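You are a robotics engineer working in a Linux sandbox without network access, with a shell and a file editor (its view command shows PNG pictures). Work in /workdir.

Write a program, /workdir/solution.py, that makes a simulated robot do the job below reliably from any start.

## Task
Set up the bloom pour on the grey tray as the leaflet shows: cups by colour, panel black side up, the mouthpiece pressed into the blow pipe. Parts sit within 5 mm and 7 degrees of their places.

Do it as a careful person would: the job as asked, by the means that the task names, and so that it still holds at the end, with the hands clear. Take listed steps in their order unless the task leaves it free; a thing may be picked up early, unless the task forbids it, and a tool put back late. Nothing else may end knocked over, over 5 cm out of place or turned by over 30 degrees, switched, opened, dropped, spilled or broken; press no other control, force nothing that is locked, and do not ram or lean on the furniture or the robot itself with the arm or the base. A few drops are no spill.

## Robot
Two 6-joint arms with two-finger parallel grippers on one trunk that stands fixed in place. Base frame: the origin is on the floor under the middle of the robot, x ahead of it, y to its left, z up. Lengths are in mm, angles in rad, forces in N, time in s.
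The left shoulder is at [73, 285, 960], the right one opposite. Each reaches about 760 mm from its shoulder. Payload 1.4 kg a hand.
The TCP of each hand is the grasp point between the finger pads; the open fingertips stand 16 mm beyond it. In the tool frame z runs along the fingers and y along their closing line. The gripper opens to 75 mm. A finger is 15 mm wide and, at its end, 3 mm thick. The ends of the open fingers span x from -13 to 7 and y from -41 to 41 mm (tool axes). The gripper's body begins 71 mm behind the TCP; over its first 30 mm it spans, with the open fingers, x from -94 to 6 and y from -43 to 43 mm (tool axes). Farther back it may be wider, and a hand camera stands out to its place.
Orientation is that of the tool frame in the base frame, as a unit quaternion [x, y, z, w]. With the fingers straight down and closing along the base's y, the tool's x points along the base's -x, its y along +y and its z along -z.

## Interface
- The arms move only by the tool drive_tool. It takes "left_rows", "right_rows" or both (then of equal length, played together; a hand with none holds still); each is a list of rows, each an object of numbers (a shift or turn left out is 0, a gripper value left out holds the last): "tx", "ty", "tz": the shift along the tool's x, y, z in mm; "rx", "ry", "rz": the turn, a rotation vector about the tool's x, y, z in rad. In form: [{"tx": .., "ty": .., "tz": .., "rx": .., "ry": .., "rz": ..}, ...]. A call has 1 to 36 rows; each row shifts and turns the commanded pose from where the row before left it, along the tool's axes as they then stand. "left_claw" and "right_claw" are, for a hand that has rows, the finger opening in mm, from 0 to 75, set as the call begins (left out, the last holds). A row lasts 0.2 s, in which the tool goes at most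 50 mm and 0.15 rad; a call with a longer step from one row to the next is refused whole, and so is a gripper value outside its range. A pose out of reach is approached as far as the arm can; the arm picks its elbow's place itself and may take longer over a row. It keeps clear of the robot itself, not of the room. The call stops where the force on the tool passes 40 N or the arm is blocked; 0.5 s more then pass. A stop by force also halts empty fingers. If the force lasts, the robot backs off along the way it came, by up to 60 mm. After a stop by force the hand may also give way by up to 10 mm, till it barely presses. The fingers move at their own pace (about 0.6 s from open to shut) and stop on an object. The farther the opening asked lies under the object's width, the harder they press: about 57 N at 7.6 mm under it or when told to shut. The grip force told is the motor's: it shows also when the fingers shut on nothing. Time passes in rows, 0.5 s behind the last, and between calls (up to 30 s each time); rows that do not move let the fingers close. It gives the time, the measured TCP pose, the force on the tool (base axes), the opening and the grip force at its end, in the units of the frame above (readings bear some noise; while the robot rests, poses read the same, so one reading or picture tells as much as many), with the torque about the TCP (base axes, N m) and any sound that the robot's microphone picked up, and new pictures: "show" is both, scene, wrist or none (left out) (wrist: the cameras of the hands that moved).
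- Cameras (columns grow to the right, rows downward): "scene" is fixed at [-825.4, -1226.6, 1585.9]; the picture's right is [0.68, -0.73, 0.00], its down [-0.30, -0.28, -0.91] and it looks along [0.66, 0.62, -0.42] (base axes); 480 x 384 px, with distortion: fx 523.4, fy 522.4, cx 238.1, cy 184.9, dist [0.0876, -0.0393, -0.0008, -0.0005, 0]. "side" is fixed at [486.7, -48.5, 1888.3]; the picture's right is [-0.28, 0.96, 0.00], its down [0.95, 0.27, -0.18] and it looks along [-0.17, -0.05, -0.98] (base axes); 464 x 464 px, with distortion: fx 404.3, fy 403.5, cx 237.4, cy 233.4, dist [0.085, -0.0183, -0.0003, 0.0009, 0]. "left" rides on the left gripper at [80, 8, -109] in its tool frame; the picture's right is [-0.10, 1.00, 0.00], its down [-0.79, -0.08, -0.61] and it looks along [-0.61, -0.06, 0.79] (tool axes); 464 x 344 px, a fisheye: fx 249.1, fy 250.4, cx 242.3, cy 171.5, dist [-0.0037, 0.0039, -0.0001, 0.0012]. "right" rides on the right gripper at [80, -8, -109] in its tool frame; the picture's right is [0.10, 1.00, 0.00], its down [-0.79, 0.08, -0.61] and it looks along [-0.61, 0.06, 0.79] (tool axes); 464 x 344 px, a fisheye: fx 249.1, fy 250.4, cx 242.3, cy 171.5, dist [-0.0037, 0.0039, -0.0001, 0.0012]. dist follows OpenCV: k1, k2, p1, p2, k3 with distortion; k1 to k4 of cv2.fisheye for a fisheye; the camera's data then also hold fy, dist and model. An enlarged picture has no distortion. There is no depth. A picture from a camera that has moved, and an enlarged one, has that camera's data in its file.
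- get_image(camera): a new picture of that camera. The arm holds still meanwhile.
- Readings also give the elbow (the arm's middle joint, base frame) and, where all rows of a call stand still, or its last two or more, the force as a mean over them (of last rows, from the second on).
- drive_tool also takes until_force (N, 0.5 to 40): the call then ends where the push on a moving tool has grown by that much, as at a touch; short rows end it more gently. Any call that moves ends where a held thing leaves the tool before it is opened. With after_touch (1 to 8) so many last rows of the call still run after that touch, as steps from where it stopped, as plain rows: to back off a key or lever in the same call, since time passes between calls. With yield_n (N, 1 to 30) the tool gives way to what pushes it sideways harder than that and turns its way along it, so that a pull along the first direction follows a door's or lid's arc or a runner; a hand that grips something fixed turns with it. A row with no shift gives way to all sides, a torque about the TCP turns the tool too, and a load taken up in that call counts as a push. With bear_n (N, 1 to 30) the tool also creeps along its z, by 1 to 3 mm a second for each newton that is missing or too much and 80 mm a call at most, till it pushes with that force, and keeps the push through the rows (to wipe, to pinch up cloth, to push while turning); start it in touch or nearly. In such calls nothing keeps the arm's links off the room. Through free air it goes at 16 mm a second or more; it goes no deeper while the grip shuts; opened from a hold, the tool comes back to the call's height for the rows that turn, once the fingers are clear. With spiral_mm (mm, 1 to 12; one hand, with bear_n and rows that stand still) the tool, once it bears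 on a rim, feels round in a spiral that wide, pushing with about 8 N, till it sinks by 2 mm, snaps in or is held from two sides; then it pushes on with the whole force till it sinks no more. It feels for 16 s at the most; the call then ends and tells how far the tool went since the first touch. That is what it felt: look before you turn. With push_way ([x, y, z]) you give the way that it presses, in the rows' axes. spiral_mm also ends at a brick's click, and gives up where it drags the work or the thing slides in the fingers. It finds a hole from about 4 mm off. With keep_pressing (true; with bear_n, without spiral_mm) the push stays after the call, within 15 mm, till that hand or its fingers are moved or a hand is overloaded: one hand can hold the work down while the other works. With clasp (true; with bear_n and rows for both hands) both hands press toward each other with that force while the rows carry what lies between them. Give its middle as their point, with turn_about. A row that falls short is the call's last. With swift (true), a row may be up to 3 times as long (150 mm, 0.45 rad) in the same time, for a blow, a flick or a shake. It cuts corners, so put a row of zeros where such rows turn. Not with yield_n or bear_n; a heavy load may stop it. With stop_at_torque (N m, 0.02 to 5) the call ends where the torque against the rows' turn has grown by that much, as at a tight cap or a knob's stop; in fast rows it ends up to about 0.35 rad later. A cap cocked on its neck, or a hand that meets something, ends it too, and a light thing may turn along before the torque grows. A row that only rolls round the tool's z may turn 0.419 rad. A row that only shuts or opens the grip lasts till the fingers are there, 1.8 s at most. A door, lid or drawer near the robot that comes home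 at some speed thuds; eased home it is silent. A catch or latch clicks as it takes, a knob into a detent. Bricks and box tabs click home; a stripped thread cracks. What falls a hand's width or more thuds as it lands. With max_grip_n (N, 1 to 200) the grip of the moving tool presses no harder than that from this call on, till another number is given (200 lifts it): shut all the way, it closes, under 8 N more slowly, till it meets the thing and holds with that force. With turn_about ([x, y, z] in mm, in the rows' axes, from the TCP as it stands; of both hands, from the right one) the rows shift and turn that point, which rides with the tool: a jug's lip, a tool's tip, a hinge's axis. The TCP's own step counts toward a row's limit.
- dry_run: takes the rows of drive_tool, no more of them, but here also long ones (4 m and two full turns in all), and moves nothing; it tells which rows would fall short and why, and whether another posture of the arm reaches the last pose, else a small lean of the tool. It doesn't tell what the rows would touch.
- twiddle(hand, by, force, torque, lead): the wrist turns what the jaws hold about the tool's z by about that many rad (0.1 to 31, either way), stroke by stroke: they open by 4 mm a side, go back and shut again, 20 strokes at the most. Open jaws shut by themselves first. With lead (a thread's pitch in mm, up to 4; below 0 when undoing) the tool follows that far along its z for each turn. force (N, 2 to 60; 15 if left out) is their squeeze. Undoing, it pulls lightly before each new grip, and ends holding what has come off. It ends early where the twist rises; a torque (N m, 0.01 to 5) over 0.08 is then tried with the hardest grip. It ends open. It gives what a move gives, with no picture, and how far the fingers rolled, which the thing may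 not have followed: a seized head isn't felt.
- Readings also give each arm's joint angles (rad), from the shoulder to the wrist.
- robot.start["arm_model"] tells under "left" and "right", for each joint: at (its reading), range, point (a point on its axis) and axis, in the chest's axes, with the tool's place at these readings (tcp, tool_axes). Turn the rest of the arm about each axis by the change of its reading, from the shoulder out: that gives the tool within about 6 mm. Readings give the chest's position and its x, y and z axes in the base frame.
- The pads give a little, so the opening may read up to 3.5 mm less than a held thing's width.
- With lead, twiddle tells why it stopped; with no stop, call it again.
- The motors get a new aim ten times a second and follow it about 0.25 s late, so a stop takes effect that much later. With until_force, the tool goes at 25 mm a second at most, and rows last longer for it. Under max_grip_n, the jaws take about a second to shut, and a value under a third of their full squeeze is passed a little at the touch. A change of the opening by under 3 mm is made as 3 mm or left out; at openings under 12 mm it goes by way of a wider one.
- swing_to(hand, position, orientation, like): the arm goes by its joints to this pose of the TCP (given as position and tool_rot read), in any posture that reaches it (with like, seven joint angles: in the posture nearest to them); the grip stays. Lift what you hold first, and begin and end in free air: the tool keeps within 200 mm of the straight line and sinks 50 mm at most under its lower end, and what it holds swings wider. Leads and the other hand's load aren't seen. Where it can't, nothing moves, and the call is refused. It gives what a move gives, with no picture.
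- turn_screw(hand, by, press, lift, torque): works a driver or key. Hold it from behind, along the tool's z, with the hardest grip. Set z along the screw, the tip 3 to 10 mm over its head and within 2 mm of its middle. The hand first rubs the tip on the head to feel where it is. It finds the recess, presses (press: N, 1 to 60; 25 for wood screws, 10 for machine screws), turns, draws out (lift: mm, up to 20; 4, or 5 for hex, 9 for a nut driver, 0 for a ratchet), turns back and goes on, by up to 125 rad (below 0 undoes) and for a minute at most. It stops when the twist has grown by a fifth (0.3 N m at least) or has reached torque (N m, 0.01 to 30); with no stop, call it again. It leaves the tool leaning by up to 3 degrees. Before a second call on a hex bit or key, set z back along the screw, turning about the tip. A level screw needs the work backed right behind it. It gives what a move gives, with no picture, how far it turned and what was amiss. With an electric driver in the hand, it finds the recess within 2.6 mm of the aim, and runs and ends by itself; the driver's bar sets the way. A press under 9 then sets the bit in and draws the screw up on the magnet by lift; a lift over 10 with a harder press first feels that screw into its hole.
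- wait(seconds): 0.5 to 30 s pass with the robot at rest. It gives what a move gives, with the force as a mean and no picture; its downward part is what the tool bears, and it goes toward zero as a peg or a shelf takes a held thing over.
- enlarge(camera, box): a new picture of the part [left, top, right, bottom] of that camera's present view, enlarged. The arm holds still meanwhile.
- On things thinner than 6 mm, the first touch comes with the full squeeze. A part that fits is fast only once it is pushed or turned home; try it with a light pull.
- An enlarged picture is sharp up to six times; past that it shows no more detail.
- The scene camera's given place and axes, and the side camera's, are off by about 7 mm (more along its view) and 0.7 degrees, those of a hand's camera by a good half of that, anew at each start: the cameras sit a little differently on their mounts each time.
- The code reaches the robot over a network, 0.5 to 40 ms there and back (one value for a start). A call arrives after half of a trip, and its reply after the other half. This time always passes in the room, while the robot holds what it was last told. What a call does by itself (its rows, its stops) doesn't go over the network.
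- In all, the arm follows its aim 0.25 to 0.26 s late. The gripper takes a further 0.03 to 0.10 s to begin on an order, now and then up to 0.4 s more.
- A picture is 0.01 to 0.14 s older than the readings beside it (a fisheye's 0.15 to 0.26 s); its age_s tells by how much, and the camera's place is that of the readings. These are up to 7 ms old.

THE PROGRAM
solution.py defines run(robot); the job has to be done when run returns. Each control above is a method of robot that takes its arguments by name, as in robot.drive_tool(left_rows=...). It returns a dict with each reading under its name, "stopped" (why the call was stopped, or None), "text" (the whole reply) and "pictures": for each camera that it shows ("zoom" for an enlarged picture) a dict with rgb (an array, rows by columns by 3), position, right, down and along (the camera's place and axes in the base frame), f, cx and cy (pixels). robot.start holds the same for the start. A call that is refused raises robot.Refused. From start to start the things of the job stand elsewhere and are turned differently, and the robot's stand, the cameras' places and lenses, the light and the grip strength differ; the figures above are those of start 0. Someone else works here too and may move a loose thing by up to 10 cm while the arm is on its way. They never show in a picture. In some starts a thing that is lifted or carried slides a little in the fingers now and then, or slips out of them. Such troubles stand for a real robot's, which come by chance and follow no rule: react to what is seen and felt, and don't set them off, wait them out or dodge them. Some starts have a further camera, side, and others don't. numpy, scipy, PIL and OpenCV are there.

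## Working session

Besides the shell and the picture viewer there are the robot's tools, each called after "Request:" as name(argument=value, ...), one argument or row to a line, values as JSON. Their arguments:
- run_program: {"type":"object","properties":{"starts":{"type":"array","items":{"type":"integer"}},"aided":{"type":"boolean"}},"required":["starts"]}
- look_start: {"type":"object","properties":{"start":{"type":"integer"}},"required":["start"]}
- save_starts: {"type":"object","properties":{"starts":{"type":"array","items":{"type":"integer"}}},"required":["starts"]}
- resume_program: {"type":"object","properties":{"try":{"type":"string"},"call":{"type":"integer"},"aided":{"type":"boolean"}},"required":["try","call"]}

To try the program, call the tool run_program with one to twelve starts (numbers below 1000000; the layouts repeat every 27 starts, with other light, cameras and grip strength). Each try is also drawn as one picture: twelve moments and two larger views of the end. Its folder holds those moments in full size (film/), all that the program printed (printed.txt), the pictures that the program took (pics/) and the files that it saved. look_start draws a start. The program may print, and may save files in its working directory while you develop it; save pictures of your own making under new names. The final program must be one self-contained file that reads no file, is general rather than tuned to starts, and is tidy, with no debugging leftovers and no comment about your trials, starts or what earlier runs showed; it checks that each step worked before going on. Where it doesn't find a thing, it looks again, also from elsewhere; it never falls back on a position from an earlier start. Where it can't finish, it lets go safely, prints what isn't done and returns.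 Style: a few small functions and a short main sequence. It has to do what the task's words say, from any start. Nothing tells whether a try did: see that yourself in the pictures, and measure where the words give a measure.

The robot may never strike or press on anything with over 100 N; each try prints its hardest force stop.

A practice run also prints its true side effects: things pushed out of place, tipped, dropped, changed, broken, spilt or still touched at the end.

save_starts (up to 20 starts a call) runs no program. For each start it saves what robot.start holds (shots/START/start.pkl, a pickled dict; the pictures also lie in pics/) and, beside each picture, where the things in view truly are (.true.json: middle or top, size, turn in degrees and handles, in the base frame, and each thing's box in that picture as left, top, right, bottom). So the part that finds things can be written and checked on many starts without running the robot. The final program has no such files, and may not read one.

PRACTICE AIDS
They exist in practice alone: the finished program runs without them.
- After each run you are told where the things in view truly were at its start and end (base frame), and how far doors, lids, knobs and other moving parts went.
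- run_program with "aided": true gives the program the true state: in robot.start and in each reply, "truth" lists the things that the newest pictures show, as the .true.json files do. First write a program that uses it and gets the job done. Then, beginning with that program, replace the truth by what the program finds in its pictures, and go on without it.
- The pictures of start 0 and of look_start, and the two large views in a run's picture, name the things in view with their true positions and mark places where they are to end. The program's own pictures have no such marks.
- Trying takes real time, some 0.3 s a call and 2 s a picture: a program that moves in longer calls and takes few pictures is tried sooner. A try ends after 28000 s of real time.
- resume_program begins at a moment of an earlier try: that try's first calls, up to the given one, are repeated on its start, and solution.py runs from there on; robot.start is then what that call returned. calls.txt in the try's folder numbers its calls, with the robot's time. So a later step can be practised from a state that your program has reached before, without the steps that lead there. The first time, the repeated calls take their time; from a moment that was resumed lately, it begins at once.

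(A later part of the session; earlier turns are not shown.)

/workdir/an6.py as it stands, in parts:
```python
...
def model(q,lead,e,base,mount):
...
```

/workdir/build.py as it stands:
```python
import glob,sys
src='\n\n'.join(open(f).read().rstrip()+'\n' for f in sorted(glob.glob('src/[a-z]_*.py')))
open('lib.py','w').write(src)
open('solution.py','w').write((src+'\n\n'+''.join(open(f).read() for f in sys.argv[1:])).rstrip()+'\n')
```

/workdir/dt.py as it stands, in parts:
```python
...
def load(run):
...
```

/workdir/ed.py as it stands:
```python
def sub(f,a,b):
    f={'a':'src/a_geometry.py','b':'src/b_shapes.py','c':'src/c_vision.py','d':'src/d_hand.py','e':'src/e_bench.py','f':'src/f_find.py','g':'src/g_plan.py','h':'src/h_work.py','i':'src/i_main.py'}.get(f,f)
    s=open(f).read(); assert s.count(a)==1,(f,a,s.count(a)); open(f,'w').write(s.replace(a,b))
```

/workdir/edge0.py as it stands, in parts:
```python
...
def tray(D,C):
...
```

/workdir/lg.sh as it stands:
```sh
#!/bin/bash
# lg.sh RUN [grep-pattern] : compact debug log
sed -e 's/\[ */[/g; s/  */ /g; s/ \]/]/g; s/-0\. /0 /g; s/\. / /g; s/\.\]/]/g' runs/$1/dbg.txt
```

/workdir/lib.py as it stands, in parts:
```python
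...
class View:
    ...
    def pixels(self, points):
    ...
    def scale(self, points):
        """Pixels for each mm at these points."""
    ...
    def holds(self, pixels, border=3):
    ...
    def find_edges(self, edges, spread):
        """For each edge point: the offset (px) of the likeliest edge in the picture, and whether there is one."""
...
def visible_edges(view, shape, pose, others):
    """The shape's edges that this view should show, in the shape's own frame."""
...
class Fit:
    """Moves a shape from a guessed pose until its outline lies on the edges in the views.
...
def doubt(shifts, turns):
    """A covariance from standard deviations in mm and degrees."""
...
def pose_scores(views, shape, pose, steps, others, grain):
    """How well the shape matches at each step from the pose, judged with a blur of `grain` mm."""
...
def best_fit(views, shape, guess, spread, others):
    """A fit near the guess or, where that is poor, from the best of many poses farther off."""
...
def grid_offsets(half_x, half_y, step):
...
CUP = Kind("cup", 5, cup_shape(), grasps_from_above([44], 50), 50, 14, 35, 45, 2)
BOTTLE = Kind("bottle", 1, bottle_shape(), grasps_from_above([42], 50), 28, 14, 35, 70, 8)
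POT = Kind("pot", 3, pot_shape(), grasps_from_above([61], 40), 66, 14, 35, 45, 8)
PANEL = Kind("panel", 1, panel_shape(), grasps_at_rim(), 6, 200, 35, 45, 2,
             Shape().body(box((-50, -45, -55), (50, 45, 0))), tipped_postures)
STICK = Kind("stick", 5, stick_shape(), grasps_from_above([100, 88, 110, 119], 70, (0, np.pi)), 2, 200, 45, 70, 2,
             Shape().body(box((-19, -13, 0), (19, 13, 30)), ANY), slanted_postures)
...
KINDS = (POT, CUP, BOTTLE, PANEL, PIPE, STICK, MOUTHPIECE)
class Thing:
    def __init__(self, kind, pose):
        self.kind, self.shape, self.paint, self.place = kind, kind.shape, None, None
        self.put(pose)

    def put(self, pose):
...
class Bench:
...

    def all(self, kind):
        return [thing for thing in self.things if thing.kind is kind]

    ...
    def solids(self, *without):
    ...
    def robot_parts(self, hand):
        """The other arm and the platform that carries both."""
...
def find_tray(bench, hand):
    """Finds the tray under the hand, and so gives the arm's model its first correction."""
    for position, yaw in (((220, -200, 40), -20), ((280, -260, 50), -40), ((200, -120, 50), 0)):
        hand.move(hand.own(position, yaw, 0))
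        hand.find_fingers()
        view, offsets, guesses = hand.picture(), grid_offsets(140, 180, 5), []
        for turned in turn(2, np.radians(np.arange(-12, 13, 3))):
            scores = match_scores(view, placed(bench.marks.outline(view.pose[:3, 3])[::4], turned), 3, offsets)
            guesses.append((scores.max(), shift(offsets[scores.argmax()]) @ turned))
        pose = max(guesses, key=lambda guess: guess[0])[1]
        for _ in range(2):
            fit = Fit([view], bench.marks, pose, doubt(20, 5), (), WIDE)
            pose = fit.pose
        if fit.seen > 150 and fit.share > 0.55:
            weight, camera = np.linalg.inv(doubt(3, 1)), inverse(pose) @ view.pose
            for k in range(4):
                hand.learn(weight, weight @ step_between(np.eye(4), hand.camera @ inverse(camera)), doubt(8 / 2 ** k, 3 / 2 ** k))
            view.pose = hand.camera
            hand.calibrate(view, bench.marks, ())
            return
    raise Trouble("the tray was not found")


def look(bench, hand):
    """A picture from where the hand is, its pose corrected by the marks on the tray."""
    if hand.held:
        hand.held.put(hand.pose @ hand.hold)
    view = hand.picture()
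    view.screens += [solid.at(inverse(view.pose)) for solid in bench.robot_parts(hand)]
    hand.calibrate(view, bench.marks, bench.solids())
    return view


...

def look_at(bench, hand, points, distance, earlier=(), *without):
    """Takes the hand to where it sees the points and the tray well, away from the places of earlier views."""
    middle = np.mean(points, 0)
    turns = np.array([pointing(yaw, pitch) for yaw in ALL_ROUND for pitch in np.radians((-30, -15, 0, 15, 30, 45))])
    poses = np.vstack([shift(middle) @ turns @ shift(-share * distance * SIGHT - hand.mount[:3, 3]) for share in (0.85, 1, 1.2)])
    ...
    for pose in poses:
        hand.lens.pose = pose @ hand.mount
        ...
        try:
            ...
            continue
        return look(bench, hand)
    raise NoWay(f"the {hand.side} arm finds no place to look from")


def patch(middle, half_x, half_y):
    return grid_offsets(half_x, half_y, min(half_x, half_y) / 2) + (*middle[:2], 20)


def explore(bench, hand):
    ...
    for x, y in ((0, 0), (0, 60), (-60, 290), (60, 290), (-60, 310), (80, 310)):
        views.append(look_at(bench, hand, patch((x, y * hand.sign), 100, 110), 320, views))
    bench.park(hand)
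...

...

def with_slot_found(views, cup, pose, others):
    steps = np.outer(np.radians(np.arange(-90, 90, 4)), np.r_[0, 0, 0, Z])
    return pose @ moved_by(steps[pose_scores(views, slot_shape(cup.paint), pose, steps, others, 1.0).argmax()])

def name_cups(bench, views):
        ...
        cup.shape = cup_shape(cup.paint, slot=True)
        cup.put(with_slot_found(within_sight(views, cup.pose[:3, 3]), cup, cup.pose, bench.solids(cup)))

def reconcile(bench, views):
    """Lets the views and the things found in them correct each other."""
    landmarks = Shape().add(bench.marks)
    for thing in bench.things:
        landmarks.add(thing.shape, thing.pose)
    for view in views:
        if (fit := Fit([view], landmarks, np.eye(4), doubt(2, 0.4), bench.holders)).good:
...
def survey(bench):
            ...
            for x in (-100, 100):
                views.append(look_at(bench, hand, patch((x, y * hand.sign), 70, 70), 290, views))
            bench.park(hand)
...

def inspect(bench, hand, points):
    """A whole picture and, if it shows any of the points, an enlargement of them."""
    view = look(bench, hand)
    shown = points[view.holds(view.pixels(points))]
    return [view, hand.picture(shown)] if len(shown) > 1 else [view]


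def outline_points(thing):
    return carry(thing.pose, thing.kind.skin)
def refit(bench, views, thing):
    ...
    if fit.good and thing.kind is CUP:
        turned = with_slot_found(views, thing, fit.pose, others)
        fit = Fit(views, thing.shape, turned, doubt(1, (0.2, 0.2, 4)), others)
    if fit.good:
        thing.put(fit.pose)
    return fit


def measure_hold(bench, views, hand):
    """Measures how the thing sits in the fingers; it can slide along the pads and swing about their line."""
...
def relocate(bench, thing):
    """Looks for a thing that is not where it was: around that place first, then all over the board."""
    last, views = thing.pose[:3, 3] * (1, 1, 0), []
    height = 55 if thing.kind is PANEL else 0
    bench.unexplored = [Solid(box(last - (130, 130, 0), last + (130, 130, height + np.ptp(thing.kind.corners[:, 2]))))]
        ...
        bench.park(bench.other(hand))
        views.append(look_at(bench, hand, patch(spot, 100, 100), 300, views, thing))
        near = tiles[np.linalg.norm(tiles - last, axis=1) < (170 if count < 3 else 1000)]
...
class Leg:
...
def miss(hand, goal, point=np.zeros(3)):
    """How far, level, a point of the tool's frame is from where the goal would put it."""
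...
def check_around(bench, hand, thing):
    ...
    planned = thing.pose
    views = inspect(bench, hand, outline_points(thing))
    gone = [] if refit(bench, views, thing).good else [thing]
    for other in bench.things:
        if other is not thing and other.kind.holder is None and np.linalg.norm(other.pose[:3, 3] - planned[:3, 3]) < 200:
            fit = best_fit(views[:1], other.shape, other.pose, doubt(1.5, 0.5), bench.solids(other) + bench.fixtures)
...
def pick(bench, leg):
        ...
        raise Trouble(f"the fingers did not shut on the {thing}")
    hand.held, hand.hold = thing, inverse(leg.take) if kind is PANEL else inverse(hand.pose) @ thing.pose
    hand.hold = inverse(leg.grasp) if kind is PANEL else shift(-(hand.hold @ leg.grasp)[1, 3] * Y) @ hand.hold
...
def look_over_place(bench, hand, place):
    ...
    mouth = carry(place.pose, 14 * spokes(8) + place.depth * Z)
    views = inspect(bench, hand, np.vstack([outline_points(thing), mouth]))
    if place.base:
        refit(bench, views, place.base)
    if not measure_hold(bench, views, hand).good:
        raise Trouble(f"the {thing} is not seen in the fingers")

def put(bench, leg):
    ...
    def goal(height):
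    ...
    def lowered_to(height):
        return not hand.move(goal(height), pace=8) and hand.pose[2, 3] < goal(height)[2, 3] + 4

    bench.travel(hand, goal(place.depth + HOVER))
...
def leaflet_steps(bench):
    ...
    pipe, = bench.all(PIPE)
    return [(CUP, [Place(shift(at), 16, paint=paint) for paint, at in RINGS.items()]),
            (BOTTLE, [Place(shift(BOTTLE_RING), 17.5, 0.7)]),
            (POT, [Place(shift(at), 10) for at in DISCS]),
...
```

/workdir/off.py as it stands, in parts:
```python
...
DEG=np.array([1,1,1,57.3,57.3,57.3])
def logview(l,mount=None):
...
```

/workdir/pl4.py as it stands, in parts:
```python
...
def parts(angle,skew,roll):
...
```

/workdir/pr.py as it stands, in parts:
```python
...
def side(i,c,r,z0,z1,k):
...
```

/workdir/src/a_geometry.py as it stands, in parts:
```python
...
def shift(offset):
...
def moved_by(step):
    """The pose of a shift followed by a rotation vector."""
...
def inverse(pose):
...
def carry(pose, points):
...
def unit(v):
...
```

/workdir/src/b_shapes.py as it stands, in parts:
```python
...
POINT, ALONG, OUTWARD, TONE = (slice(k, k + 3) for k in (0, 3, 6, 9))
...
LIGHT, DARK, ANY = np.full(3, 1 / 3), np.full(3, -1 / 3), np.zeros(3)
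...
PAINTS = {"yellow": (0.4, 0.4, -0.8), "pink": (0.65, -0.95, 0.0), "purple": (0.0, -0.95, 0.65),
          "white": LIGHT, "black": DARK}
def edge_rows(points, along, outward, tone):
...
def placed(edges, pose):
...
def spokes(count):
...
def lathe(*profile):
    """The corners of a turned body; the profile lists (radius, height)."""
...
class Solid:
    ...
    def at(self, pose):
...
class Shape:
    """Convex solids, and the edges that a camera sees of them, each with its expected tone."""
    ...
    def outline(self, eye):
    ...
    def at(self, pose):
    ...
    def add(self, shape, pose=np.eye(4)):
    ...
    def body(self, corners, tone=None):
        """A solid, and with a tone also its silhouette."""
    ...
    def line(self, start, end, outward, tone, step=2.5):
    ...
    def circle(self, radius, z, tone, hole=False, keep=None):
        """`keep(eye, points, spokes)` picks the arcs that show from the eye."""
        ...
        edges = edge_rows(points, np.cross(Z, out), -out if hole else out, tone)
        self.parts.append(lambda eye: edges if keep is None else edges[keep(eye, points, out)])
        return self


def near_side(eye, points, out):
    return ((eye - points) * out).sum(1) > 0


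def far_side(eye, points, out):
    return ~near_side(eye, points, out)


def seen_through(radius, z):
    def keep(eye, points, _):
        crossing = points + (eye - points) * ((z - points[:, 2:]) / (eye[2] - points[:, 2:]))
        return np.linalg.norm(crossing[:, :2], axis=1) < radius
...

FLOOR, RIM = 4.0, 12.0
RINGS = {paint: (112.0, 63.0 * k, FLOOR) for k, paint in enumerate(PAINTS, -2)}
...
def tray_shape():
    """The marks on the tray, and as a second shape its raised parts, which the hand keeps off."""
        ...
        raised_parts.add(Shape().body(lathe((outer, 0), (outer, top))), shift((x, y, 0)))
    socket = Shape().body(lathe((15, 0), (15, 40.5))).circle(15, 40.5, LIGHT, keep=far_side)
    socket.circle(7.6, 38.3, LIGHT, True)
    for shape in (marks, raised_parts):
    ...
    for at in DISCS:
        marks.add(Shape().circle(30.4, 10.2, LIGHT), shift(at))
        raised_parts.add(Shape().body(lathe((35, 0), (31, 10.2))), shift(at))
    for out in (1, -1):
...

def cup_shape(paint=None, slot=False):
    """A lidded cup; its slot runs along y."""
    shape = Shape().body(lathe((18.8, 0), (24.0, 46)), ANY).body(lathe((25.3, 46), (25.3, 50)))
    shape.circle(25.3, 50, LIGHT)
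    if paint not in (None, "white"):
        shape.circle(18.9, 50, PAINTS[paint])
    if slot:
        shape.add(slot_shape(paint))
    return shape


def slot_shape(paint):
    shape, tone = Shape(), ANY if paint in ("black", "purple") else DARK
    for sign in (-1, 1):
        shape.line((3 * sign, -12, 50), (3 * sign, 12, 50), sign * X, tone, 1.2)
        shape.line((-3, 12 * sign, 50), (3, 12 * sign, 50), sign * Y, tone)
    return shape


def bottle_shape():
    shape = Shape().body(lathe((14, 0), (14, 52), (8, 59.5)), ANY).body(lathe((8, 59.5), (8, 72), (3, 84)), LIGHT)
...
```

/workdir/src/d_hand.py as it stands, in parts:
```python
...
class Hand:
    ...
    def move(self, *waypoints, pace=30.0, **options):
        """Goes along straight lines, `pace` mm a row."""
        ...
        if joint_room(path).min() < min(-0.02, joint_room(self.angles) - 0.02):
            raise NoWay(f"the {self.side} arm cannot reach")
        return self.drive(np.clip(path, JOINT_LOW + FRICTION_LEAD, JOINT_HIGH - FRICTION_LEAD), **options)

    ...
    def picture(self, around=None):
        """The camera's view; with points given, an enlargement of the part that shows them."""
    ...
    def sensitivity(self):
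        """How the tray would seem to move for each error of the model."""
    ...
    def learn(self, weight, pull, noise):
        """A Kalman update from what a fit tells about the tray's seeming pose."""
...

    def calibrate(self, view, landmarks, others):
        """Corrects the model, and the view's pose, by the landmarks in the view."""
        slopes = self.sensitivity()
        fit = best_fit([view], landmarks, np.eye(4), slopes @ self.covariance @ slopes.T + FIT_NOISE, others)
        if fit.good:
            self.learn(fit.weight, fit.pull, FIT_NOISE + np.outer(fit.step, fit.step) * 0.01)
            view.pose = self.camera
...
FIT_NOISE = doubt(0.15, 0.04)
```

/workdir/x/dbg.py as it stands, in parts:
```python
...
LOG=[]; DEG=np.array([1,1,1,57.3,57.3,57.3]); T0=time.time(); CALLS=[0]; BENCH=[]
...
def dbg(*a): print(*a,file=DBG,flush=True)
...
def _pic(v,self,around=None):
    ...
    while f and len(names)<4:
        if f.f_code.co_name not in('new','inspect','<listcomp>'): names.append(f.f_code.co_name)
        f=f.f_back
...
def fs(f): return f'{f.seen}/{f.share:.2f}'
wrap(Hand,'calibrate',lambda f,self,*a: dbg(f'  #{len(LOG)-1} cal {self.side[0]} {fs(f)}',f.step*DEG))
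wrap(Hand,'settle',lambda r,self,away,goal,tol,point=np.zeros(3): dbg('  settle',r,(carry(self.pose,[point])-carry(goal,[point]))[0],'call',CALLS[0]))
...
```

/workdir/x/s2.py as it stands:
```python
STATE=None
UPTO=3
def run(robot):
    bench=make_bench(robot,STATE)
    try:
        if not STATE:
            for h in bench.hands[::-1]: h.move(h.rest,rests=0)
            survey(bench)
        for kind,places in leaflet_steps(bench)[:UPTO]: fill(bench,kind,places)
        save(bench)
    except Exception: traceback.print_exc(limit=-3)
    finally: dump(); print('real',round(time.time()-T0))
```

View /workdir/v/a.png

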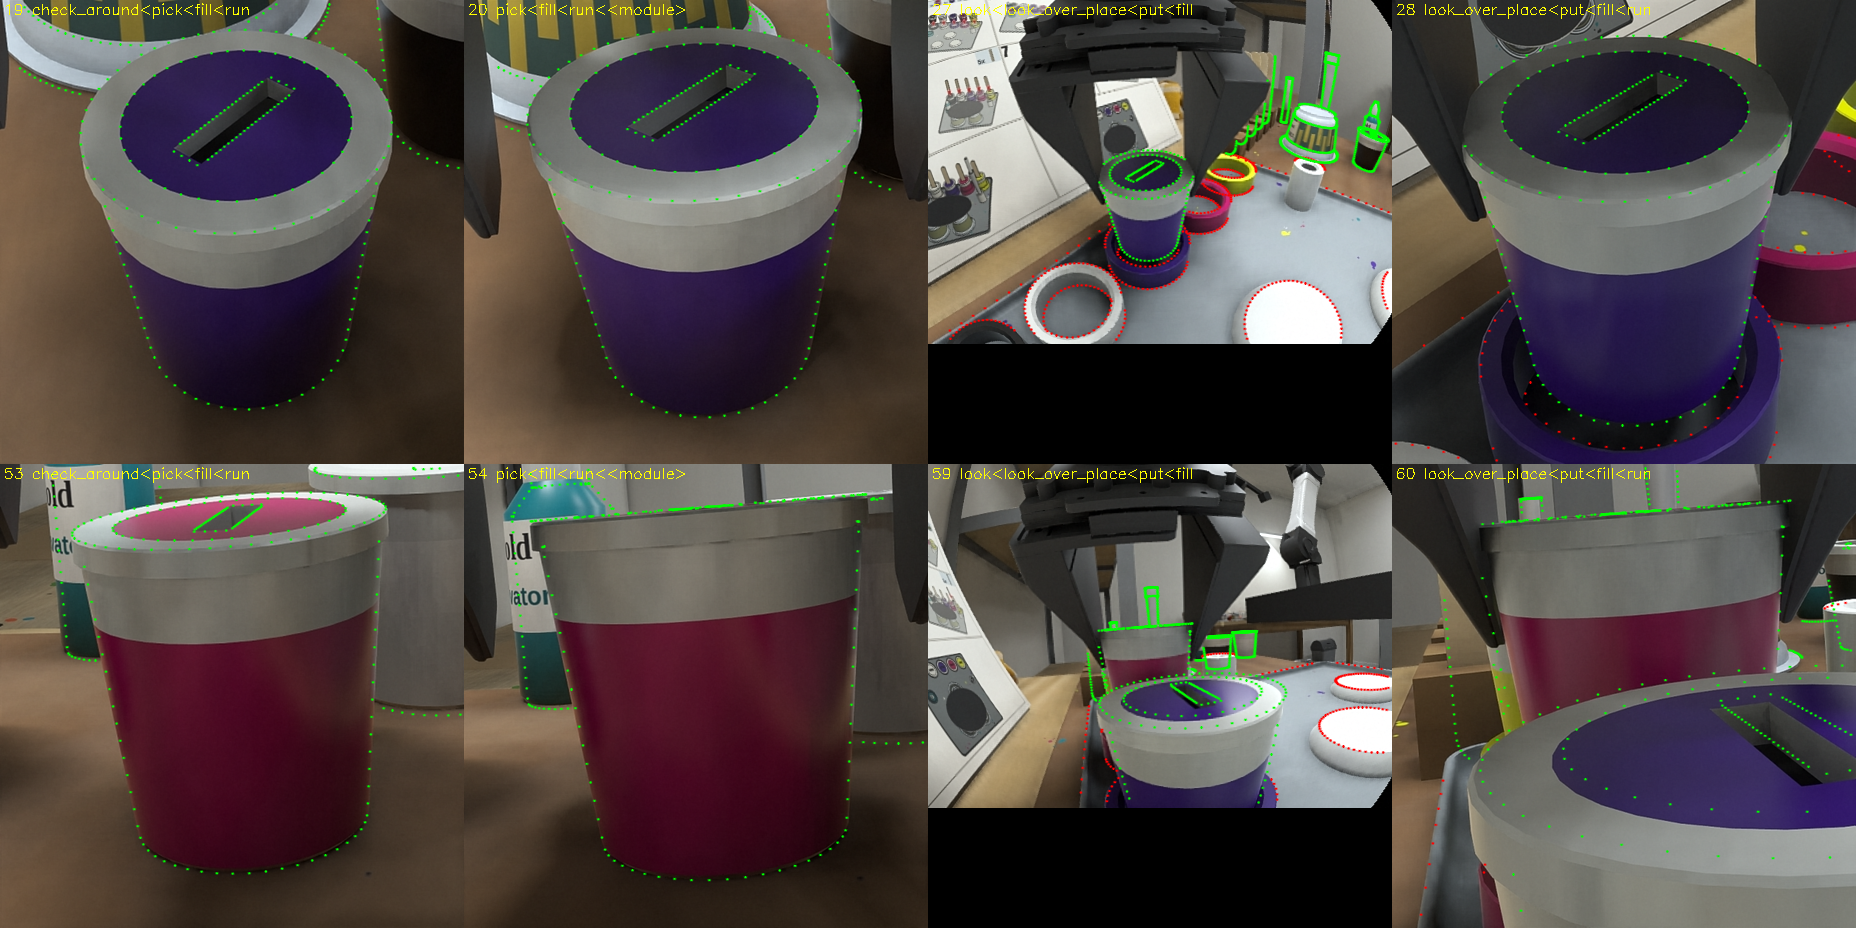

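```bash
cd /workdir && python - <<'EOF'
from ed import sub
sub('b','FLOOR, RIM = 4.0, 12.0','FLOOR, RIM = 5.0, 12.0')
sub('b','''lathe((15, 0), (15, 40.5))).circle(15, 40.5, LIGHT, keep=far_side)
    socket.circle(7.6, 38.3, LIGHT, True)''','''lathe((15, 0), (15, 39.7))).circle(15, 39.7, LIGHT, keep=far_side)
    socket.circle(7.6, 37.5, LIGHT, True)''')
sub('b','circle(30.4, 10.2, LIGHT)','circle(30.4, 9.4, LIGHT)')
sub('b','(31, 10.2)','(31, 9.4)')
s=open('src/b_shapes.py').read()
i=s.index('def cup_shape'); j=s.index('def bottle_shape')
s=s[:i]+'''def cup_shape(paint=None, slot=False):
    """A lidded cup; its slot runs along y."""
    shape = Shape().body(lathe((18.8, 0), (24.0, 46)), ANY).body(lathe((25.3, 46), (25.3, 50)))
    shape.circle(25.3, 50, LIGHT if paint is None else ANY, keep=far_side)
    top = Shape().circle(25.3, 50, LIGHT, keep=near_side) if paint is None else Shape()
    if paint not in (None, "white"):
        top.circle(18.9, 50, PAINTS[paint])
        shape.band(23.1, 37.5, PAINTS[paint])
    return shape.face(top.add(slot_shape()) if slot else top, 50)


def slot_shape():
    shape = Shape()
    for sign in (-1, 1):
        shape.line((2.8 * sign, -12, 50), (2.8 * sign, 12, 50), sign * X, ANY, 1.2)
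        shape.line((-2.8, 12 * sign, 50), (2.8, 12 * sign, 50), sign * Y, ANY)
    return shape


'''+s[j:]
open('src/b_shapes.py','w').write(s)
sub('b','''        self.parts.append(lambda eye: edges if keep is None else edges[keep(eye, points, out)])
        return self
''','''        self.parts.append(lambda eye: edges if keep is None else edges[keep(eye, points, out)])
        return self

    def band(self, radius, z, tone):
        """The upper edge of a coloured band round a wall."""
        out = spokes(48)
        edges = edge_rows(radius * out + z * Z, np.cross(Z, out), Z, tone)
        self.parts.append(lambda eye: edges[(unit(eye - edges[:, POINT]) * out).sum(1) > 0.25])
        return self

    def face(self, shape, z):
        """Edges on a level face, which tell nothing when it is seen edge-on."""
        self.parts.append(lambda eye: shape.outline(eye)[:None if unit(eye - z * Z)[2] > 0.15 else 0])
        return self
''')
sub('f','''    steps = np.outer(np.radians(np.arange(-90, 90, 4)), np.r_[0, 0, 0, Z])
    return pose @ moved_by(steps[pose_scores(views, slot_shape(cup.paint), pose, steps, others, 1.0).argmax()])''',
'''    """The pose of a cup, turned to where the views from above show its slot."""
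    steps = np.outer(np.radians(sorted(range(-90, 90, 3), key=abs)), np.r_[0, 0, 0, Z])
    steep = [view for view in views if unit(view.pose[:3, 3] - carry(pose, [50 * Z])[0])[2] > 0.3]
    return pose @ moved_by(steps[pose_scores(steep, slot_shape(), pose, steps, others, 0.8).argmax()])''')
sub('f','def with_slot_found(views, cup, pose, others)','def with_slot_found(views, pose, others)')
sub('f','cup.pose[:3, 3]), cup, cup.pose,','cup.pose[:3, 3]), cup.pose,')
sub('f','with_slot_found(views, thing, fit.pose','with_slot_found(views, fit.pose')
sub('f','''def look(bench, hand):
    """A picture from where the hand is, its pose corrected by the marks on the tray."""
    if hand.held:
        hand.held.put(hand.pose @ hand.hold)
    view = hand.picture()
    view.screens += [solid.at(inverse(view.pose)) for solid in bench.robot_parts(hand)]
    hand.calibrate(view, bench.marks, bench.solids())
    return view
''','''def look(bench, hand, points=np.zeros((0, 3))):
    """A picture, and an enlargement of the points if it shows them; both correct the arm's model."""
    views = [hand.picture()]
    if len(shown := points[views[0].holds(views[0].pixels(points), -10)]) > 1:
        views.append(hand.picture(shown))
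    for view in views:
        view.screens += [solid.at(inverse(view.pose)) for solid in bench.robot_parts(hand)]
    bench.follow_loads()
    hand.calibrate(views, bench.marks, bench.solids(), FIT_NOISE)
    bench.follow_loads()
    standing = [thing for thing in bench.things if thing.kind in (CUP, POT, BOTTLE) and thing.steady]
    hand.calibrate(views[:1], together(standing), bench.solids(*standing) + bench.fixtures, doubt(0.8, 0.15))
    for view in views:
        view.pose = hand.camera
    bench.follow_loads()
    return views


def together(things):
    shape = Shape()
    for thing in things:
        shape.add(thing.shape, thing.pose)
    return shape
''')
sub('f','''    landmarks = Shape().add(bench.marks)
    for thing in bench.things:
        landmarks.add(thing.shape, thing.pose)
''','''    landmarks = together(bench.things).add(bench.marks)
''')
sub('f','''        return look(bench, hand)
    raise NoWay''','''        return
    raise NoWay''')
sub('f','def look_at(bench, hand, points, distance, earlier=(), *without):','def go_to_see(bench, hand, points, distance, earlier=(), *without):')
sub('f','''def patch(''','''def look_over(bench, hand, spot, half, earlier, *without):
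    """A picture of a square of the board."""
    go_to_see(bench, hand, patch(spot, half), 220 + half, earlier, *without)
    return look(bench, hand)[0]


def patch(''')
sub('f','''patch(middle, half_x, half_y):
    return grid_offsets(half_x, half_y, min(half_x, half_y) / 2) + (*middle[:2], 20)''','''patch(middle, half):
    return grid_offsets(half, half, half / 2) + (*middle[:2], 20)''')
sub('f','look_at(bench, hand, patch((x, y * hand.sign), 100, 110), 320, views)','look_over(bench, hand, (x, y * hand.sign), 105, views)')
sub('f','look_at(bench, hand, patch((x, y * hand.sign), 70, 70), 290, views)','look_over(bench, hand, (x, y * hand.sign), 70, views)')
sub('f','look_at(bench, hand, patch(spot, 100, 100), 300, views, thing)','look_over(bench, hand, spot, 100, views, thing)')
sub('f','''def inspect(bench, hand, points):
    """A whole picture and, if it shows any of the points, an enlargement of them."""
    view = look(bench, hand)
    shown = points[view.holds(view.pixels(points))]
    return [view, hand.picture(shown)] if len(shown) > 1 else [view]


''','')
sub('f','''            view.pose = hand.camera
            hand.calibrate(view, bench.marks, ())''','''            hand.calibrate([view], bench.marks, (), FIT_NOISE)''')
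sub('f','''    if fit.good:
        hand.hold =''','''    if fit.seen > 20 and fit.share > 0.35:
        hand.hold =''')
sub('f','''    last, views = thing.pose[:3, 3] * (1, 1, 0), []
''','''    last, views, thing.steady = thing.pose[:3, 3] * (1, 1, 0), [], False
''')
sub('f','''        thing.put(fit.pose)
    return fit''','''        thing.put(fit.pose)
        thing.steady = True
    return fit''')
s=open('src/d_hand.py').read()
i=s.index('    def calibrate'); j=s.index('\n\nFIT_NOISE')
s=s[:i]+'''    def calibrate(self, views, landmarks, others, noise):
        """Corrects the model by landmarks in views just taken; `noise` is the doubt about their places."""
        slopes = self.sensitivity()
        for view in views:
            view.pose = self.camera
        fit = best_fit(views, landmarks, np.eye(4), slopes @ self.covariance @ slopes.T + noise, others)
        if fit.good:
            self.learn(fit.weight, fit.pull, noise + np.outer(fit.step, fit.step) * 0.01)
        return fit
'''+s[j:]
open('src/d_hand.py','w').write(s)
sub('e','''        self.kind, self.shape, self.paint, self.place = kind, kind.shape, None, None
''','''        self.kind, self.shape, self.paint, self.place = kind, kind.shape, None, None
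        self.steady = True
''')
sub('e','''    def all(self, kind):''','''    def follow_loads(self):
        for hand in self.hands:
            if hand.held:
                hand.held.put(hand.pose @ hand.hold)

    def all(self, kind):''')
sub('h','views = inspect(bench, hand, outline_points(thing))\n    gone','views = look(bench, hand, outline_points(thing))\n    gone')
sub('h','''    views = inspect(bench, hand, np.vstack([outline_points(thing), mouth]))''','''    views = look(bench, hand, np.vstack([outline_points(thing), mouth]))''')
sub('h','''    if not measure_hold(bench, views, hand).good:
''','''    fit = measure_hold(bench, views, hand)
    if hand.gap < thing.kind.width - 8 or fit.share < 0.3:
''')
sub('h','''    views = inspect(bench, hand, outline_points(thing))
    if kind is PANEL:
        views.append(look_at(bench, hand, outline_points(thing), 280, (), thing))
''','''    views = look(bench, hand, outline_points(thing))
    if kind is PANEL:
        views.append(look_over(bench, hand, thing.pose[:3, 3], 90, (), thing))
''')
sub('h','''    hand.held, hand.hold = thing,''','''    thing.steady = False
    hand.held, hand.hold = thing,''')
sub('h','''        return not hand.move(goal(height), pace=8) and hand.pose[2, 3] < goal(height)[2, 3] + 4
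''','''        """Lowers the thing, and leans on it a little where the joints' friction leaves it short."""
        beyond = 0
        for _ in range(3):
            stopped = hand.move(goal(height - beyond), pace=8)
            short = hand.pose[2, 3] - goal(height)[2, 3]
            dbg(f'  lowered {height} short {short:.1f} miss {miss(hand, goal(height), hand.hold[:3, 3]):.1f}', hand.reply[hand.side+'_force'])
            if stopped or short < 2 or beyond == 7:
                break
            beyond = min(7, beyond + short)
        return not stopped and short < 3.5
''')
sub('x/dbg.py',"lambda f,self,*a: dbg(f'  #{len(LOG)-1} cal {self.side[0]} {fs(f)}',f.step*DEG))","lambda f,self,*a: f.expected and dbg(f'  #{len(LOG)-1} cal{\"\" if a[3] is FIT_NOISE else 2} {self.side[0]} {fs(f)}',f.step*DEG))")
sub('x/dbg.py',"('new','inspect','<listcomp>')","('new','look','<listcomp>')")
EOF
python build.py x/dbg.py x/s2.py; cat > rs.py <<'EOF'
from off import *
import sys,collections
# residuals per part of a kind's shape in the enlarged views: KIND RUN...
K={k.name:k for k in KINDS}; kind=K[sys.argv[1]]; R=collections.defaultdict(list); sh=[]; fx=tray_shape()[1].solids
for run in sys.argv[2:]:
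  for l in pickle.load(open(run+'/log.pkl','rb'))[0]:
    v=logview(l)
    if v.fisheye is not None: continue
    th=[]
    for n,p,pose in l['things']:
        t=Thing(K[n],pose); t.paint=p; th.append(t)
        if p: t.shape=cup_shape(p,True)
    for t in th:
        if t.kind is not kind or not v.holds(v.pixels(outline_points(t))).mean()>.7: continue
        oth=[s for o in th if o is not t for s in o.solids]+fx+(t.kind.holder.at(t.pose) if t.kind.holder and abs(t.pose[1,3])>170 else [])
        f=Fit([v],t.shape,t.pose,doubt(1,1),oth)
        if f.share<.35: continue
        sh.append(f.share); e=visible_edges(v,t.shape,f.pose,oth); sc=v.scale(outline_points(t))
        off,found,_=v.find_edges(placed(e,f.pose),.8*sc); eye=(inverse(f.pose)@v.pose)[:3,3]
        for r,o,fo in zip(e,off/sc,found):
            rad=np.hypot(r[0],r[1]); flat=abs(r[5])<.3
            key=('flat',round(r[2]),round(rad) if kind not in(STICK,PANEL) and (kind is not CUP or rad>13) else 0,'near' if (eye-r[:3])[:2]@r[:2]>0 else 'far') if flat else ('side',int(r[2]//20)*20)
            R[key].append(o if fo else np.nan)
print(len(sh),np.round(np.percentile(sh,[0,10,50,90]),2).tolist())
for k in sorted(R):
    a=np.array(R[k])
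    if len(a)>30: m=np.nanmedian(a); print(k,len(a),f'med {m:+.2f} ok {np.mean(abs(a-m)<.3):.2f}')
EOF
python rs.py cup runs/014_start7 runs/014_start8
```

```text
47 [0.56, 0.71, 0.75, 0.86]
('flat', 0, 19, 'near') 701 med -0.33 ok 0.68
('flat', 38, 23, 'near') 740 med -1.35 ok 0.64
('flat', 50, 0, 'far') 1043 med +0.11 ok 0.90
('flat', 50, 0, 'near') 985 med +0.10 ok 0.85
('flat', 50, 19, 'far') 862 med +0.04 ok 1.00
('flat', 50, 19, 'near') 737 med +0.00 ok 1.00
('flat', 50, 25, 'far') 1079 med -0.08 ok 0.93
('side', 0) 526 med +0.22 ok 0.97
('side', 20) 624 med +0.32 ok 0.83
('side', 40) 77 med +0.56 ok 0.77
```

```bash
cd /workdir && python - <<'EOF'
from ed import sub
sub('b','lathe((18.8, 0), (24.0, 46))','lathe((19.0, 0.4), (24.5, 46))')
sub('b','band(23.1, 37.5,','band(23.3, 36,')
s=open('src/b_shapes.py').read().replace('2.8 * sign','2.9 * sign').replace('(-2.8, 12','(-2.9, 12').replace('(2.8, 12','(2.9, 12'); open('src/b_shapes.py','w').write(s)
sub('i','BOTTLE_RING), 17.5','BOTTLE_RING), 16.5')
sub('i','shift(at), 16,','shift(at), 15,')
EOF
python build.py x/dbg.py x/s2.py; python rs.py cup runs/014_start7 runs/014_start8 | tr '\n' ';'
```

```text
47 [0.71, 0.89, 0.93, 0.97];('flat', 0, 19, 'near') 690 med -0.19 ok 0.96;('flat', 36, 23, 'near') 735 med -0.01 ok 0.99;('flat', 50, 0, 'far') 1020 med +0.05 ok 0.94;('flat', 50, 0, 'near') 1008 med +0.04 ok 0.85;('flat', 50, 19, 'far') 862 med +0.04 ok 1.00;('flat', 50, 19, 'near') 737 med +0.01 ok 1.00;('flat', 50, 25, 'far') 1073 med -0.09 ok 0.91;('side', 0) 526 med +0.07 ok 0.99;('side', 20) 626 med +0.05 ok 0.90;('side', 40) 91 med +0.08 ok 0.85;
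```

Request:
run_program(
  starts=[7,8],
)

```text
start 7: the program ran to its end; ended at 279 s after 123 calls; force stops 0; side effects: none; picture: runs/015_start7/film.png
truly, at the start (base frame, mm): stand pot middle [492.0, 287.0, 759.0], turned -130.0 degrees; stand pot middle [492.0, 412.0, 759.0], turned 180.0 degrees; primed oval panel middle [317.0, 352.0, 787.0], turned -90.0 degrees; mixing stick middle [533.0, -145.0, 794.0], turned 0.0 degrees; lidded black paint cup middle [342.0, -258.0, 754.0], turned -90.0 degrees; lidded white paint cup middle [241.0, -326.0, 754.0], turned 93.0 degrees; stand pot middle [437.0, -250.0, 759.0], turned -80.0 degrees; lidded pink paint cup middle [267.0, -258.0, 754.0], turned -90.0 degrees; mixing stick middle [533.0, -268.0, 794.0], turned 0.0 degrees; mixing stick middle [533.0, -186.0, 794.0], turned 0.0 degrees; lidded yellow paint cup middle [267.0, -178.0, 754.0], turned -90.0 degrees; mixing stick middle [533.0, -309.0, 794.0], turned 0.0 degrees; lidded purple paint cup middle [342.0, -178.0, 754.0], turned -90.0 degrees; activator bottle middle [330.0, -358.0, 771.0], turned 100.0 degrees; short blow pipe middle [427.0, -345.0, 802.0], turned 180.0 degrees; mixing stick middle [533.0, -227.0, 794.0], turned 0.0 degrees
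truly, at the end (base frame, mm): stand pot middle [492.0, 287.0, 759.0], turned -130.0 degrees; stand pot middle [492.0, 412.0, 759.0], turned 180.0 degrees; primed oval panel middle [317.0, 352.0, 787.0], turned -90.0 degrees; mixing stick middle [533.0, -145.0, 794.0], turned 0.0 degrees; lidded black paint cup middle [342.0, -258.0, 754.0], turned -90.0 degrees; lidded white paint cup middle [241.0, -326.0, 754.0], turned 93.0 degrees; stand pot middle [437.0, -250.0, 759.0], turned -80.0 degrees; lidded pink paint cup middle [267.0, -258.0, 754.0], turned -90.0 degrees; mixing stick middle [533.0, -268.0, 794.0], turned 0.0 degrees; mixing stick middle [533.0, -186.0, 794.0], turned 0.0 degrees; lidded yellow paint cup middle [266.0, -179.0, 754.0], turned -94.0 degrees; mixing stick middle [533.0, -309.0, 794.0], turned 0.0 degrees; lidded purple paint cup middle [325.0, -183.0, 750.0], turned -81.0 degrees; activator bottle middle [330.0, -358.0, 771.0], turned 100.0 degrees; short blow pipe middle [427.0, -345.0, 802.0], turned 180.0 degrees; mixing stick middle [533.0, -227.0, 794.0], turned 0.0 degrees
the fingers did not get round the yellow cup
the fingers did not get round the purple cup
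the fingers did not get round the purple cup
the fingers did not get round the purple cup
the fingers did not get round the purple cup
Traceback (most recent call last):
  File "solution.py", line 1438, in check_around
    relocate(bench, each)
    ~~~~~~~~^^^^^^^^^^^^^
  File "solution.py", line 1631, in relocate
    def relocate(b,t): dbg(f'  RELOCATE {t}'); _relocate(b,t); dbg(f'  found {t}',t.pose[:3,3])
                                               ~~~~~~~~~^^^^^
  File "solution.py", line 1311, in relocate
    raise Lost(f"the {thing} was not found again")
<run_path>.Lost: the purple cup was not found again
real 253

start 8: the program ran to its end; ended at 366 s after 225 calls; force stops 0; side effects: none; picture: runs/015_start8/film.png
truly, at the start (base frame, mm): stand pot middle [542.0, 337.0, 759.0], turned -130.0 degrees; stand pot middle [542.0, 462.0, 759.0], turned 180.0 degrees; primed oval panel middle [367.0, 402.0, 787.0], turned -90.0 degrees; mixing stick middle [583.0, -95.0, 794.0], turned 0.0 degrees; lidded black paint cup middle [392.0, -208.0, 754.0], turned -90.0 degrees; lidded white paint cup middle [317.0, -288.0, 754.0], turned -90.0 degrees; stand pot middle [487.0, -200.0, 759.0], turned -80.0 degrees; lidded pink paint cup middle [317.0, -208.0, 754.0], turned -90.0 degrees; mixing stick middle [583.0, -218.0, 794.0], turned 0.0 degrees; mixing stick middle [583.0, -136.0, 794.0], turned 0.0 degrees; lidded yellow paint cup middle [317.0, -128.0, 754.0], turned -90.0 degrees; mixing stick middle [583.0, -259.0, 794.0], turned 0.0 degrees; lidded purple paint cup middle [392.0, -128.0, 754.0], turned -90.0 degrees; activator bottle middle [392.0, -288.0, 771.0], turned -90.0 degrees; short blow pipe middle [477.0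, -295.0, 802.0], turned 180.0 degrees; mixing stick middle [583.0, -177.0, 794.0], turned 0.0 degrees
truly, at the end (base frame, mm): stand pot middle [542.0, 337.0, 759.0], turned -130.0 degrees; stand pot middle [542.0, 462.0, 759.0], turned 180.0 degrees; primed oval panel middle [367.0, 402.0, 787.0], turned -90.0 degrees; mixing stick middle [583.0, -95.0, 794.0], turned 0.0 degrees; lidded black paint cup middle [553.0, 223.0, 759.0], turned -90.0 degrees; lidded white paint cup middle [427.0, 197.0, 759.0], turned 100.0 degrees; stand pot middle [487.0, -200.0, 759.0], turned -80.0 degrees; lidded pink paint cup middle [554.0, 33.0, 759.0], turned -90.0 degrees; mixing stick middle [583.0, -218.0, 794.0], turned 0.0 degrees; mixing stick middle [583.0, -136.0, 794.0], turned 0.0 degrees; lidded yellow paint cup middle [554.0, -30.0, 759.0], turned -90.0 degrees; mixing stick middle [583.0, -259.0, 794.0], turned 0.0 degrees; lidded purple paint cup middle [555.0, 96.0, 759.0], turned -90.0 degrees; activator bottle middle [392.0, -288.0, 771.0], turned -90.0 degrees; short blow pipe middle [477.0, -295.0, 802.0], turned 180.0 degrees; mixing stick middle [583.0, -177.0, 794.0], turned 0.0 degrees
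Traceback (most recent call last):
  File "solution.py", line 1600, in new
    r=old(*a,**k); after(r,*a,**k); return r
  File "solution.py", line 1547, in next_way
    return choose(bench, pairs) if pairs else []
           ~~~~~~^^^^^^^^^^^^^^
  File "solution.py", line 1417, in choose
    raise Trouble(f"no way to bring the {pairs[0][0]} to its place")
<run_path>.Trouble: no way to bring the white cup to its place
real 356
```

```bash
cd /workdir && ./lg.sh 015_start7 | grep -n "==" | head -3; ./lg.sh 015_start7 | awk '/==/{c++} c>=1' | head -40 | cut -c1-170; echo; ./lg.sh 015_start8 | grep -E "==|PUT|lowered|settle|STOP|SOUND" | cut -c1-120
```

```text
15:== call 36 t102 right yellow cup [-125.2 -224.9] -> [112 -126 5] cost 12 yaw 121 pitch 0 h 44
21:== call 47 t123 right purple cup [-50.2 -225] -> [112 0 5] cost 15 yaw 43 pitch 30 h 44
27:== call 58 t135 right purple cup [-50.1 -224.6] -> [112 0 5] cost 15 yaw 45 pitch 30 h 44
== call 36 t102 right yellow cup [-125.2 -224.9] -> [112 -126 5] cost 12 yaw 121 pitch 0 h 44
 grip 68 -> 68.0 0N z 297.1
 #19 cal r 289/0.82 [-3.9 0.2 -1.8 0 0.3 0]
 #19 cal2 r 749/0.83 [0 -0.7 -0.2 -0.2 0 -0.1]
 #19 refit yellow cup 273/0.76 [0 0 0 0 0 -0] -> [-126 -225.1 0.2] yaw -0 lean 0.1
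 settle False [-8.8 -14 26.2] call 46
== call 47 t123 right purple cup [-50.2 -225] -> [112 0 5] cost 15 yaw 43 pitch 30 h 44
 grip 68 -> 68.0 0N z 139.7
 #21 cal r 412/0.76 [2.3 1.4 1.5 0.2 -0.1 -0]
 #21 cal2 r 582/0.70 [0.1 0.2 -0.9 0 0 0.2]
 #21 refit purple cup 285/0.75 [-0.1 0 0 0 0.1 0.1] -> [-50.1 -224.6 0.1] yaw 0 lean 0.3
 settle False [-2.4 -2.6 28] call 57
== call 58 t135 right purple cup [-50.1 -224.6] -> [112 0 5] cost 15 yaw 45 pitch 30 h 44
 grip 68 -> 68.0 0N z 135.9
 #23 cal r 389/0.70 [1 1.5 2.1 0.2 -0.2 0.1]
 #23 cal2 r 570/0.75 [-0.3 0.2 -1 0 0 0.2]
 #23 refit purple cup 295/0.78 [0 0 0 0 0 0] -> [-50.4 -224.6 0.1] yaw -0 lean 0.4
 settle False [-7.8 -3.2 18.3] call 68
== call 69 t145 right purple cup [-50.4 -224.6] -> [112 0 5] cost 15 yaw 45 pitch 30 h 44
 grip 68 -> 68.0 0N z 124.1
 #25 cal r 390/0.72 [0.8 1.2 1.8 0.1 -0.2 0.1]
 #25 cal2 r 531/0.69 [-0.6 -0.1 -1.8 -0.2 0.2 0.3]
 #25 refit purple cup 301/0.80 [0 0 0 0 0 0.1] -> [-50.3 -225.8 -0] yaw 2 lean 0.4
 settle False [-8.2 -3.2 9.1] call 79
== call 80 t156 right purple cup [-50.3 -225.8] -> [112 0 5] cost 16 yaw 47 pitch 30 h 44
 grip 68 -> 68.0 0N z 124.4
 #27 cal r 377/0.71 [0.6 1.2 1.8 0.2 -0.2 0.1]
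 #27 cal2 r 584/0.74 [-0.2 -0.2 -0.6 0 0 0.1]
 #27 refit purple cup 317/0.85 [0 0 0 0 0 -0] -> [-50.3 -225.9 -0.1] yaw 2 lean 0.4
 settle False [-6.5 -1.3 1.7] call 90
== call 91 t172 right purple cup [-50.3 -225.9] -> [112 0 5] cost 16 yaw 47 pitch 30 h 44
 grip 68 -> 68.0 0N z 121.6
 #29 cal r 372/0.72 [1.3 0.7 1.7 0.1 -0.3 0.1]
 #29 cal2 r 471/0.60 [-0.8 -0.4 -2.3 -0.3 0.1 0.2]
 #29 refit purple cup 51/0.14 [1.4 -1.6 0 0 0 0] -> [-50.3 -225.9 -0.1] yaw 2 lean 0.4
 RELOCATE purple cup
 #30 cal r 313/0.78 [-6.5 -7.7 -4.3 -0.9 1.8 -1.1]
 #30 cal2 r 846/0.79 [-3.4 -6.8 0.4 -1.4 1.1 -0.5]
 #31 cal r 266/0.88 [-0.2 -1.2 -1 -0.1 0.1 -0]
 #31 cal2 r 723/0.86 [-0.2 -0.3 0.1 -0.1 -0.1 0]

== call 36 t99 left purple cup [-50.3 -225] -> [112 0 5] cost 13 yaw -45 pitch 20 h 44
 settle True [-0.6 -0.1 -0.2] call 46
 settle True [-1.2 -0.9 -3.9] call 57
 lowered 6 short 3.3 miss 0.8 [0.9, -0.7, 1.1]
 lowered 6 short 2.1 miss 1.9 [1.2, -1.1, 1.6]
 lowered 6 short 2.1 miss 1.9 [-0.2, -0.8, 1.8]
 lowered 0 short 7.4 miss 1.8 [-0.2, -1.1, 2.3]
 lowered 0 short 1.4 miss 1.8 [0.7, -0.7, 0.7]
 PUT purple cup misfit [1 0.2]
== call 68 t147 left yellow cup [-125.1 -225.1] -> [112 -126 5] cost 13 yaw -45 pitch 30 h 44
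 settle True [-0.3 -0.1 -0.1] call 78
 settle True [0.2 0 2.2] call 88
 lowered 6 short 3.1 miss 2.1 [2.0, -0.5, 2.0]
 lowered 6 short -2.9 miss 0.8 [1.2, -1.9, 1.4]
 lowered 0 short 3.5 miss 1.9 [-0.1, -0.7, 1.6]
 lowered 0 short 0.6 miss 1.4 [2.0, -1.0, 3.0]
 PUT yellow cup misfit [0.8 0.2]
== call 98 t187 left pink cup [-125.2 -305] -> [112 -63 5] cost 15 yaw -61 pitch 30 h 44
 settle True [-0.5 0.7 -0.2] call 108
 settle True [0.1 1.1 -2.4] call 117
 lowered 6 short 5.7 miss 3.2 [1.7, 0.6, 1.6]
 lowered 6 short -0.3 miss 2.0 [0.3, -0.2, 1.9]
 lowered 0 short 3.3 miss 1.6 [1.5, -0.3, 2.2]
 lowered 0 short 2.2 miss 1.5 [0.9, -0.5, 1.9]
 lowered 0 short 0.7 miss 1.4 [2.0, -1.0, 2.8]
 PUT pink cup misfit [1.2 0.2]
== call 128 t225 left black cup [-50.4 -305] -> [112 126 5] cost 15 yaw -61 pitch 40 h 44
 settle True [-0.3 1 -0.2] call 135
 settle True [1.4 -0.3 1.6] call 146
 lowered 6 short 1.3 miss 1.7 [1.3, -0.4, 2.2]
 lowered 0 short 0.5 miss 1.2 [-2.4, 0.1, 1.8]
 PUT black cup misfit [0.9 0.3]
== call 154 t258 right white cup [-125.2 -385] -> [-90 -250 0] cost 8 yaw 0 pitch 0 h 44
== call 154 t258 left white cup [-90 -250] -> [112 63 5] cost 11 yaw -44 pitch 20 h 44
 settle True [-0.4 0.1 -0.3] call 163
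 settle True [1 0.2 -0] call 170
 lowered 0 short 0.4 miss 0.5 [-0.4, -0.4, 2.4]
 lowered 0 short -0.3 miss 1.0 [-2.0, -2.1, 1.6]
 PUT white cup misfit [1.1 0.4]
== call 178 t288 right white cup [-90.5 -250.9] -> [-15 -75 5] cost 8 yaw 76 pitch 0 h 44
== call 178 t288 left white cup [-15 -75] -> [112 63 5] cost 10 yaw -13 pitch 0 h 44
 settle True [-0.2 0.6 -0.5] call 184
 settle True [0.5 -1.1 2] call 191
 lowered 0 short 0.9 miss 0.8 [1.1, 0.2, 2.1]
 lowered 0 short 1.0 miss 0.4 [-0.2, -1.5, 2.6]
 PUT white cup misfit [0.1 0.1]
== call 199 t317 right white cup [-14.9 -75] -> [-15 100 5] cost 11 yaw 107 pitch 40 h 44
== call 199 t317 left white cup [-15 100] -> [112 63 5] cost 15 yaw -50 pitch 20 h 44
 settle True [0.2 0.4 1.9] call 206
 settle True [1.2 -0.2 -0.4] call 217
 lowered 0 short 0.6 miss 0.1 [-6.5, -10.1, 0.0]
 lowered 0 short -0.0 miss 0.6 [-6.5, -10.2, 1.5]
 PUT white cup misfit [0.6 0.1]
```

```bash
cd /workdir && sed -n 37,58p runs/015_start7/calls.txt | tr '\n' ';'; python sh2.py runs/015_start7 4 1 18 20 22 28; python - <<'EOF'
from lay import *
LOG,H=pickle.load(open('runs/015_start7/log.pkl','rb'))
np.set_printoptions(precision=3)
for e,l in H: print(e,'\n',l)
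for i in (18,20): print(LOG[i]['angles'],LOG[i]['tool'][:3,3])
EOF
```

```text
37 101.6 s drive_tool;38 107.0 s drive_tool;39 107.0 s get_image;40 107.0 s enlarge;41 107.9 s drive_tool;42 109.5 s drive_tool;43 111.0 s drive_tool;44 112.3 s drive_tool;45 113.5 s drive_tool;46 114.6 s drive_tool;47 116.1 s drive_tool;48 117.6 s drive_tool;49 121.8 s drive_tool;50 121.8 s get_image;51 121.8 s enlarge;52 123.3 s drive_tool;53 125.5 s drive_tool;54 127.6 s drive_tool;55 129.7 s drive_tool;56 131.9 s drive_tool;57 134.0 s drive_tool;58 135.5 s drive_tool;[ 0.003  0.011  0.002  0.03  -0.003 -0.03   5.057 23.224 -4.461  0.005 -0.016 -2.228  0.679 -0.843 -0.002 -0.009 -0.001  1.102 -1.048 -0.001  0.001  0.001  0.     0.002 -0.001] 
 [[-0.009 -0.022 -0.016 -0.011 -0.014 -0.013]
 [ 0.009  0.022  0.016  0.011  0.014  0.013]]
[  0.005   0.008  -0.006  -0.007   0.019   0.021  -4.25   23.288  -3.775   0.001  -0.006   4.229   3.006 -12.515   0.     -0.001  -0.001   1.435  -0.965  -0.      0.     -0.     -0.     -0.
   0.   ] 
 [[-0.009 -0.022  0.144 -0.211 -0.042 -0.013]
 [ 0.046  0.22   0.046  0.011 -0.005  0.058]]
[ 0.707  0.184  2.397  0.584 -0.021 -1.421] [-128.082 -228.756   85.267]
[ 0.287  0.031  2.456  0.244 -0.235 -0.392] [ -72.459 -248.473  110.527]
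```

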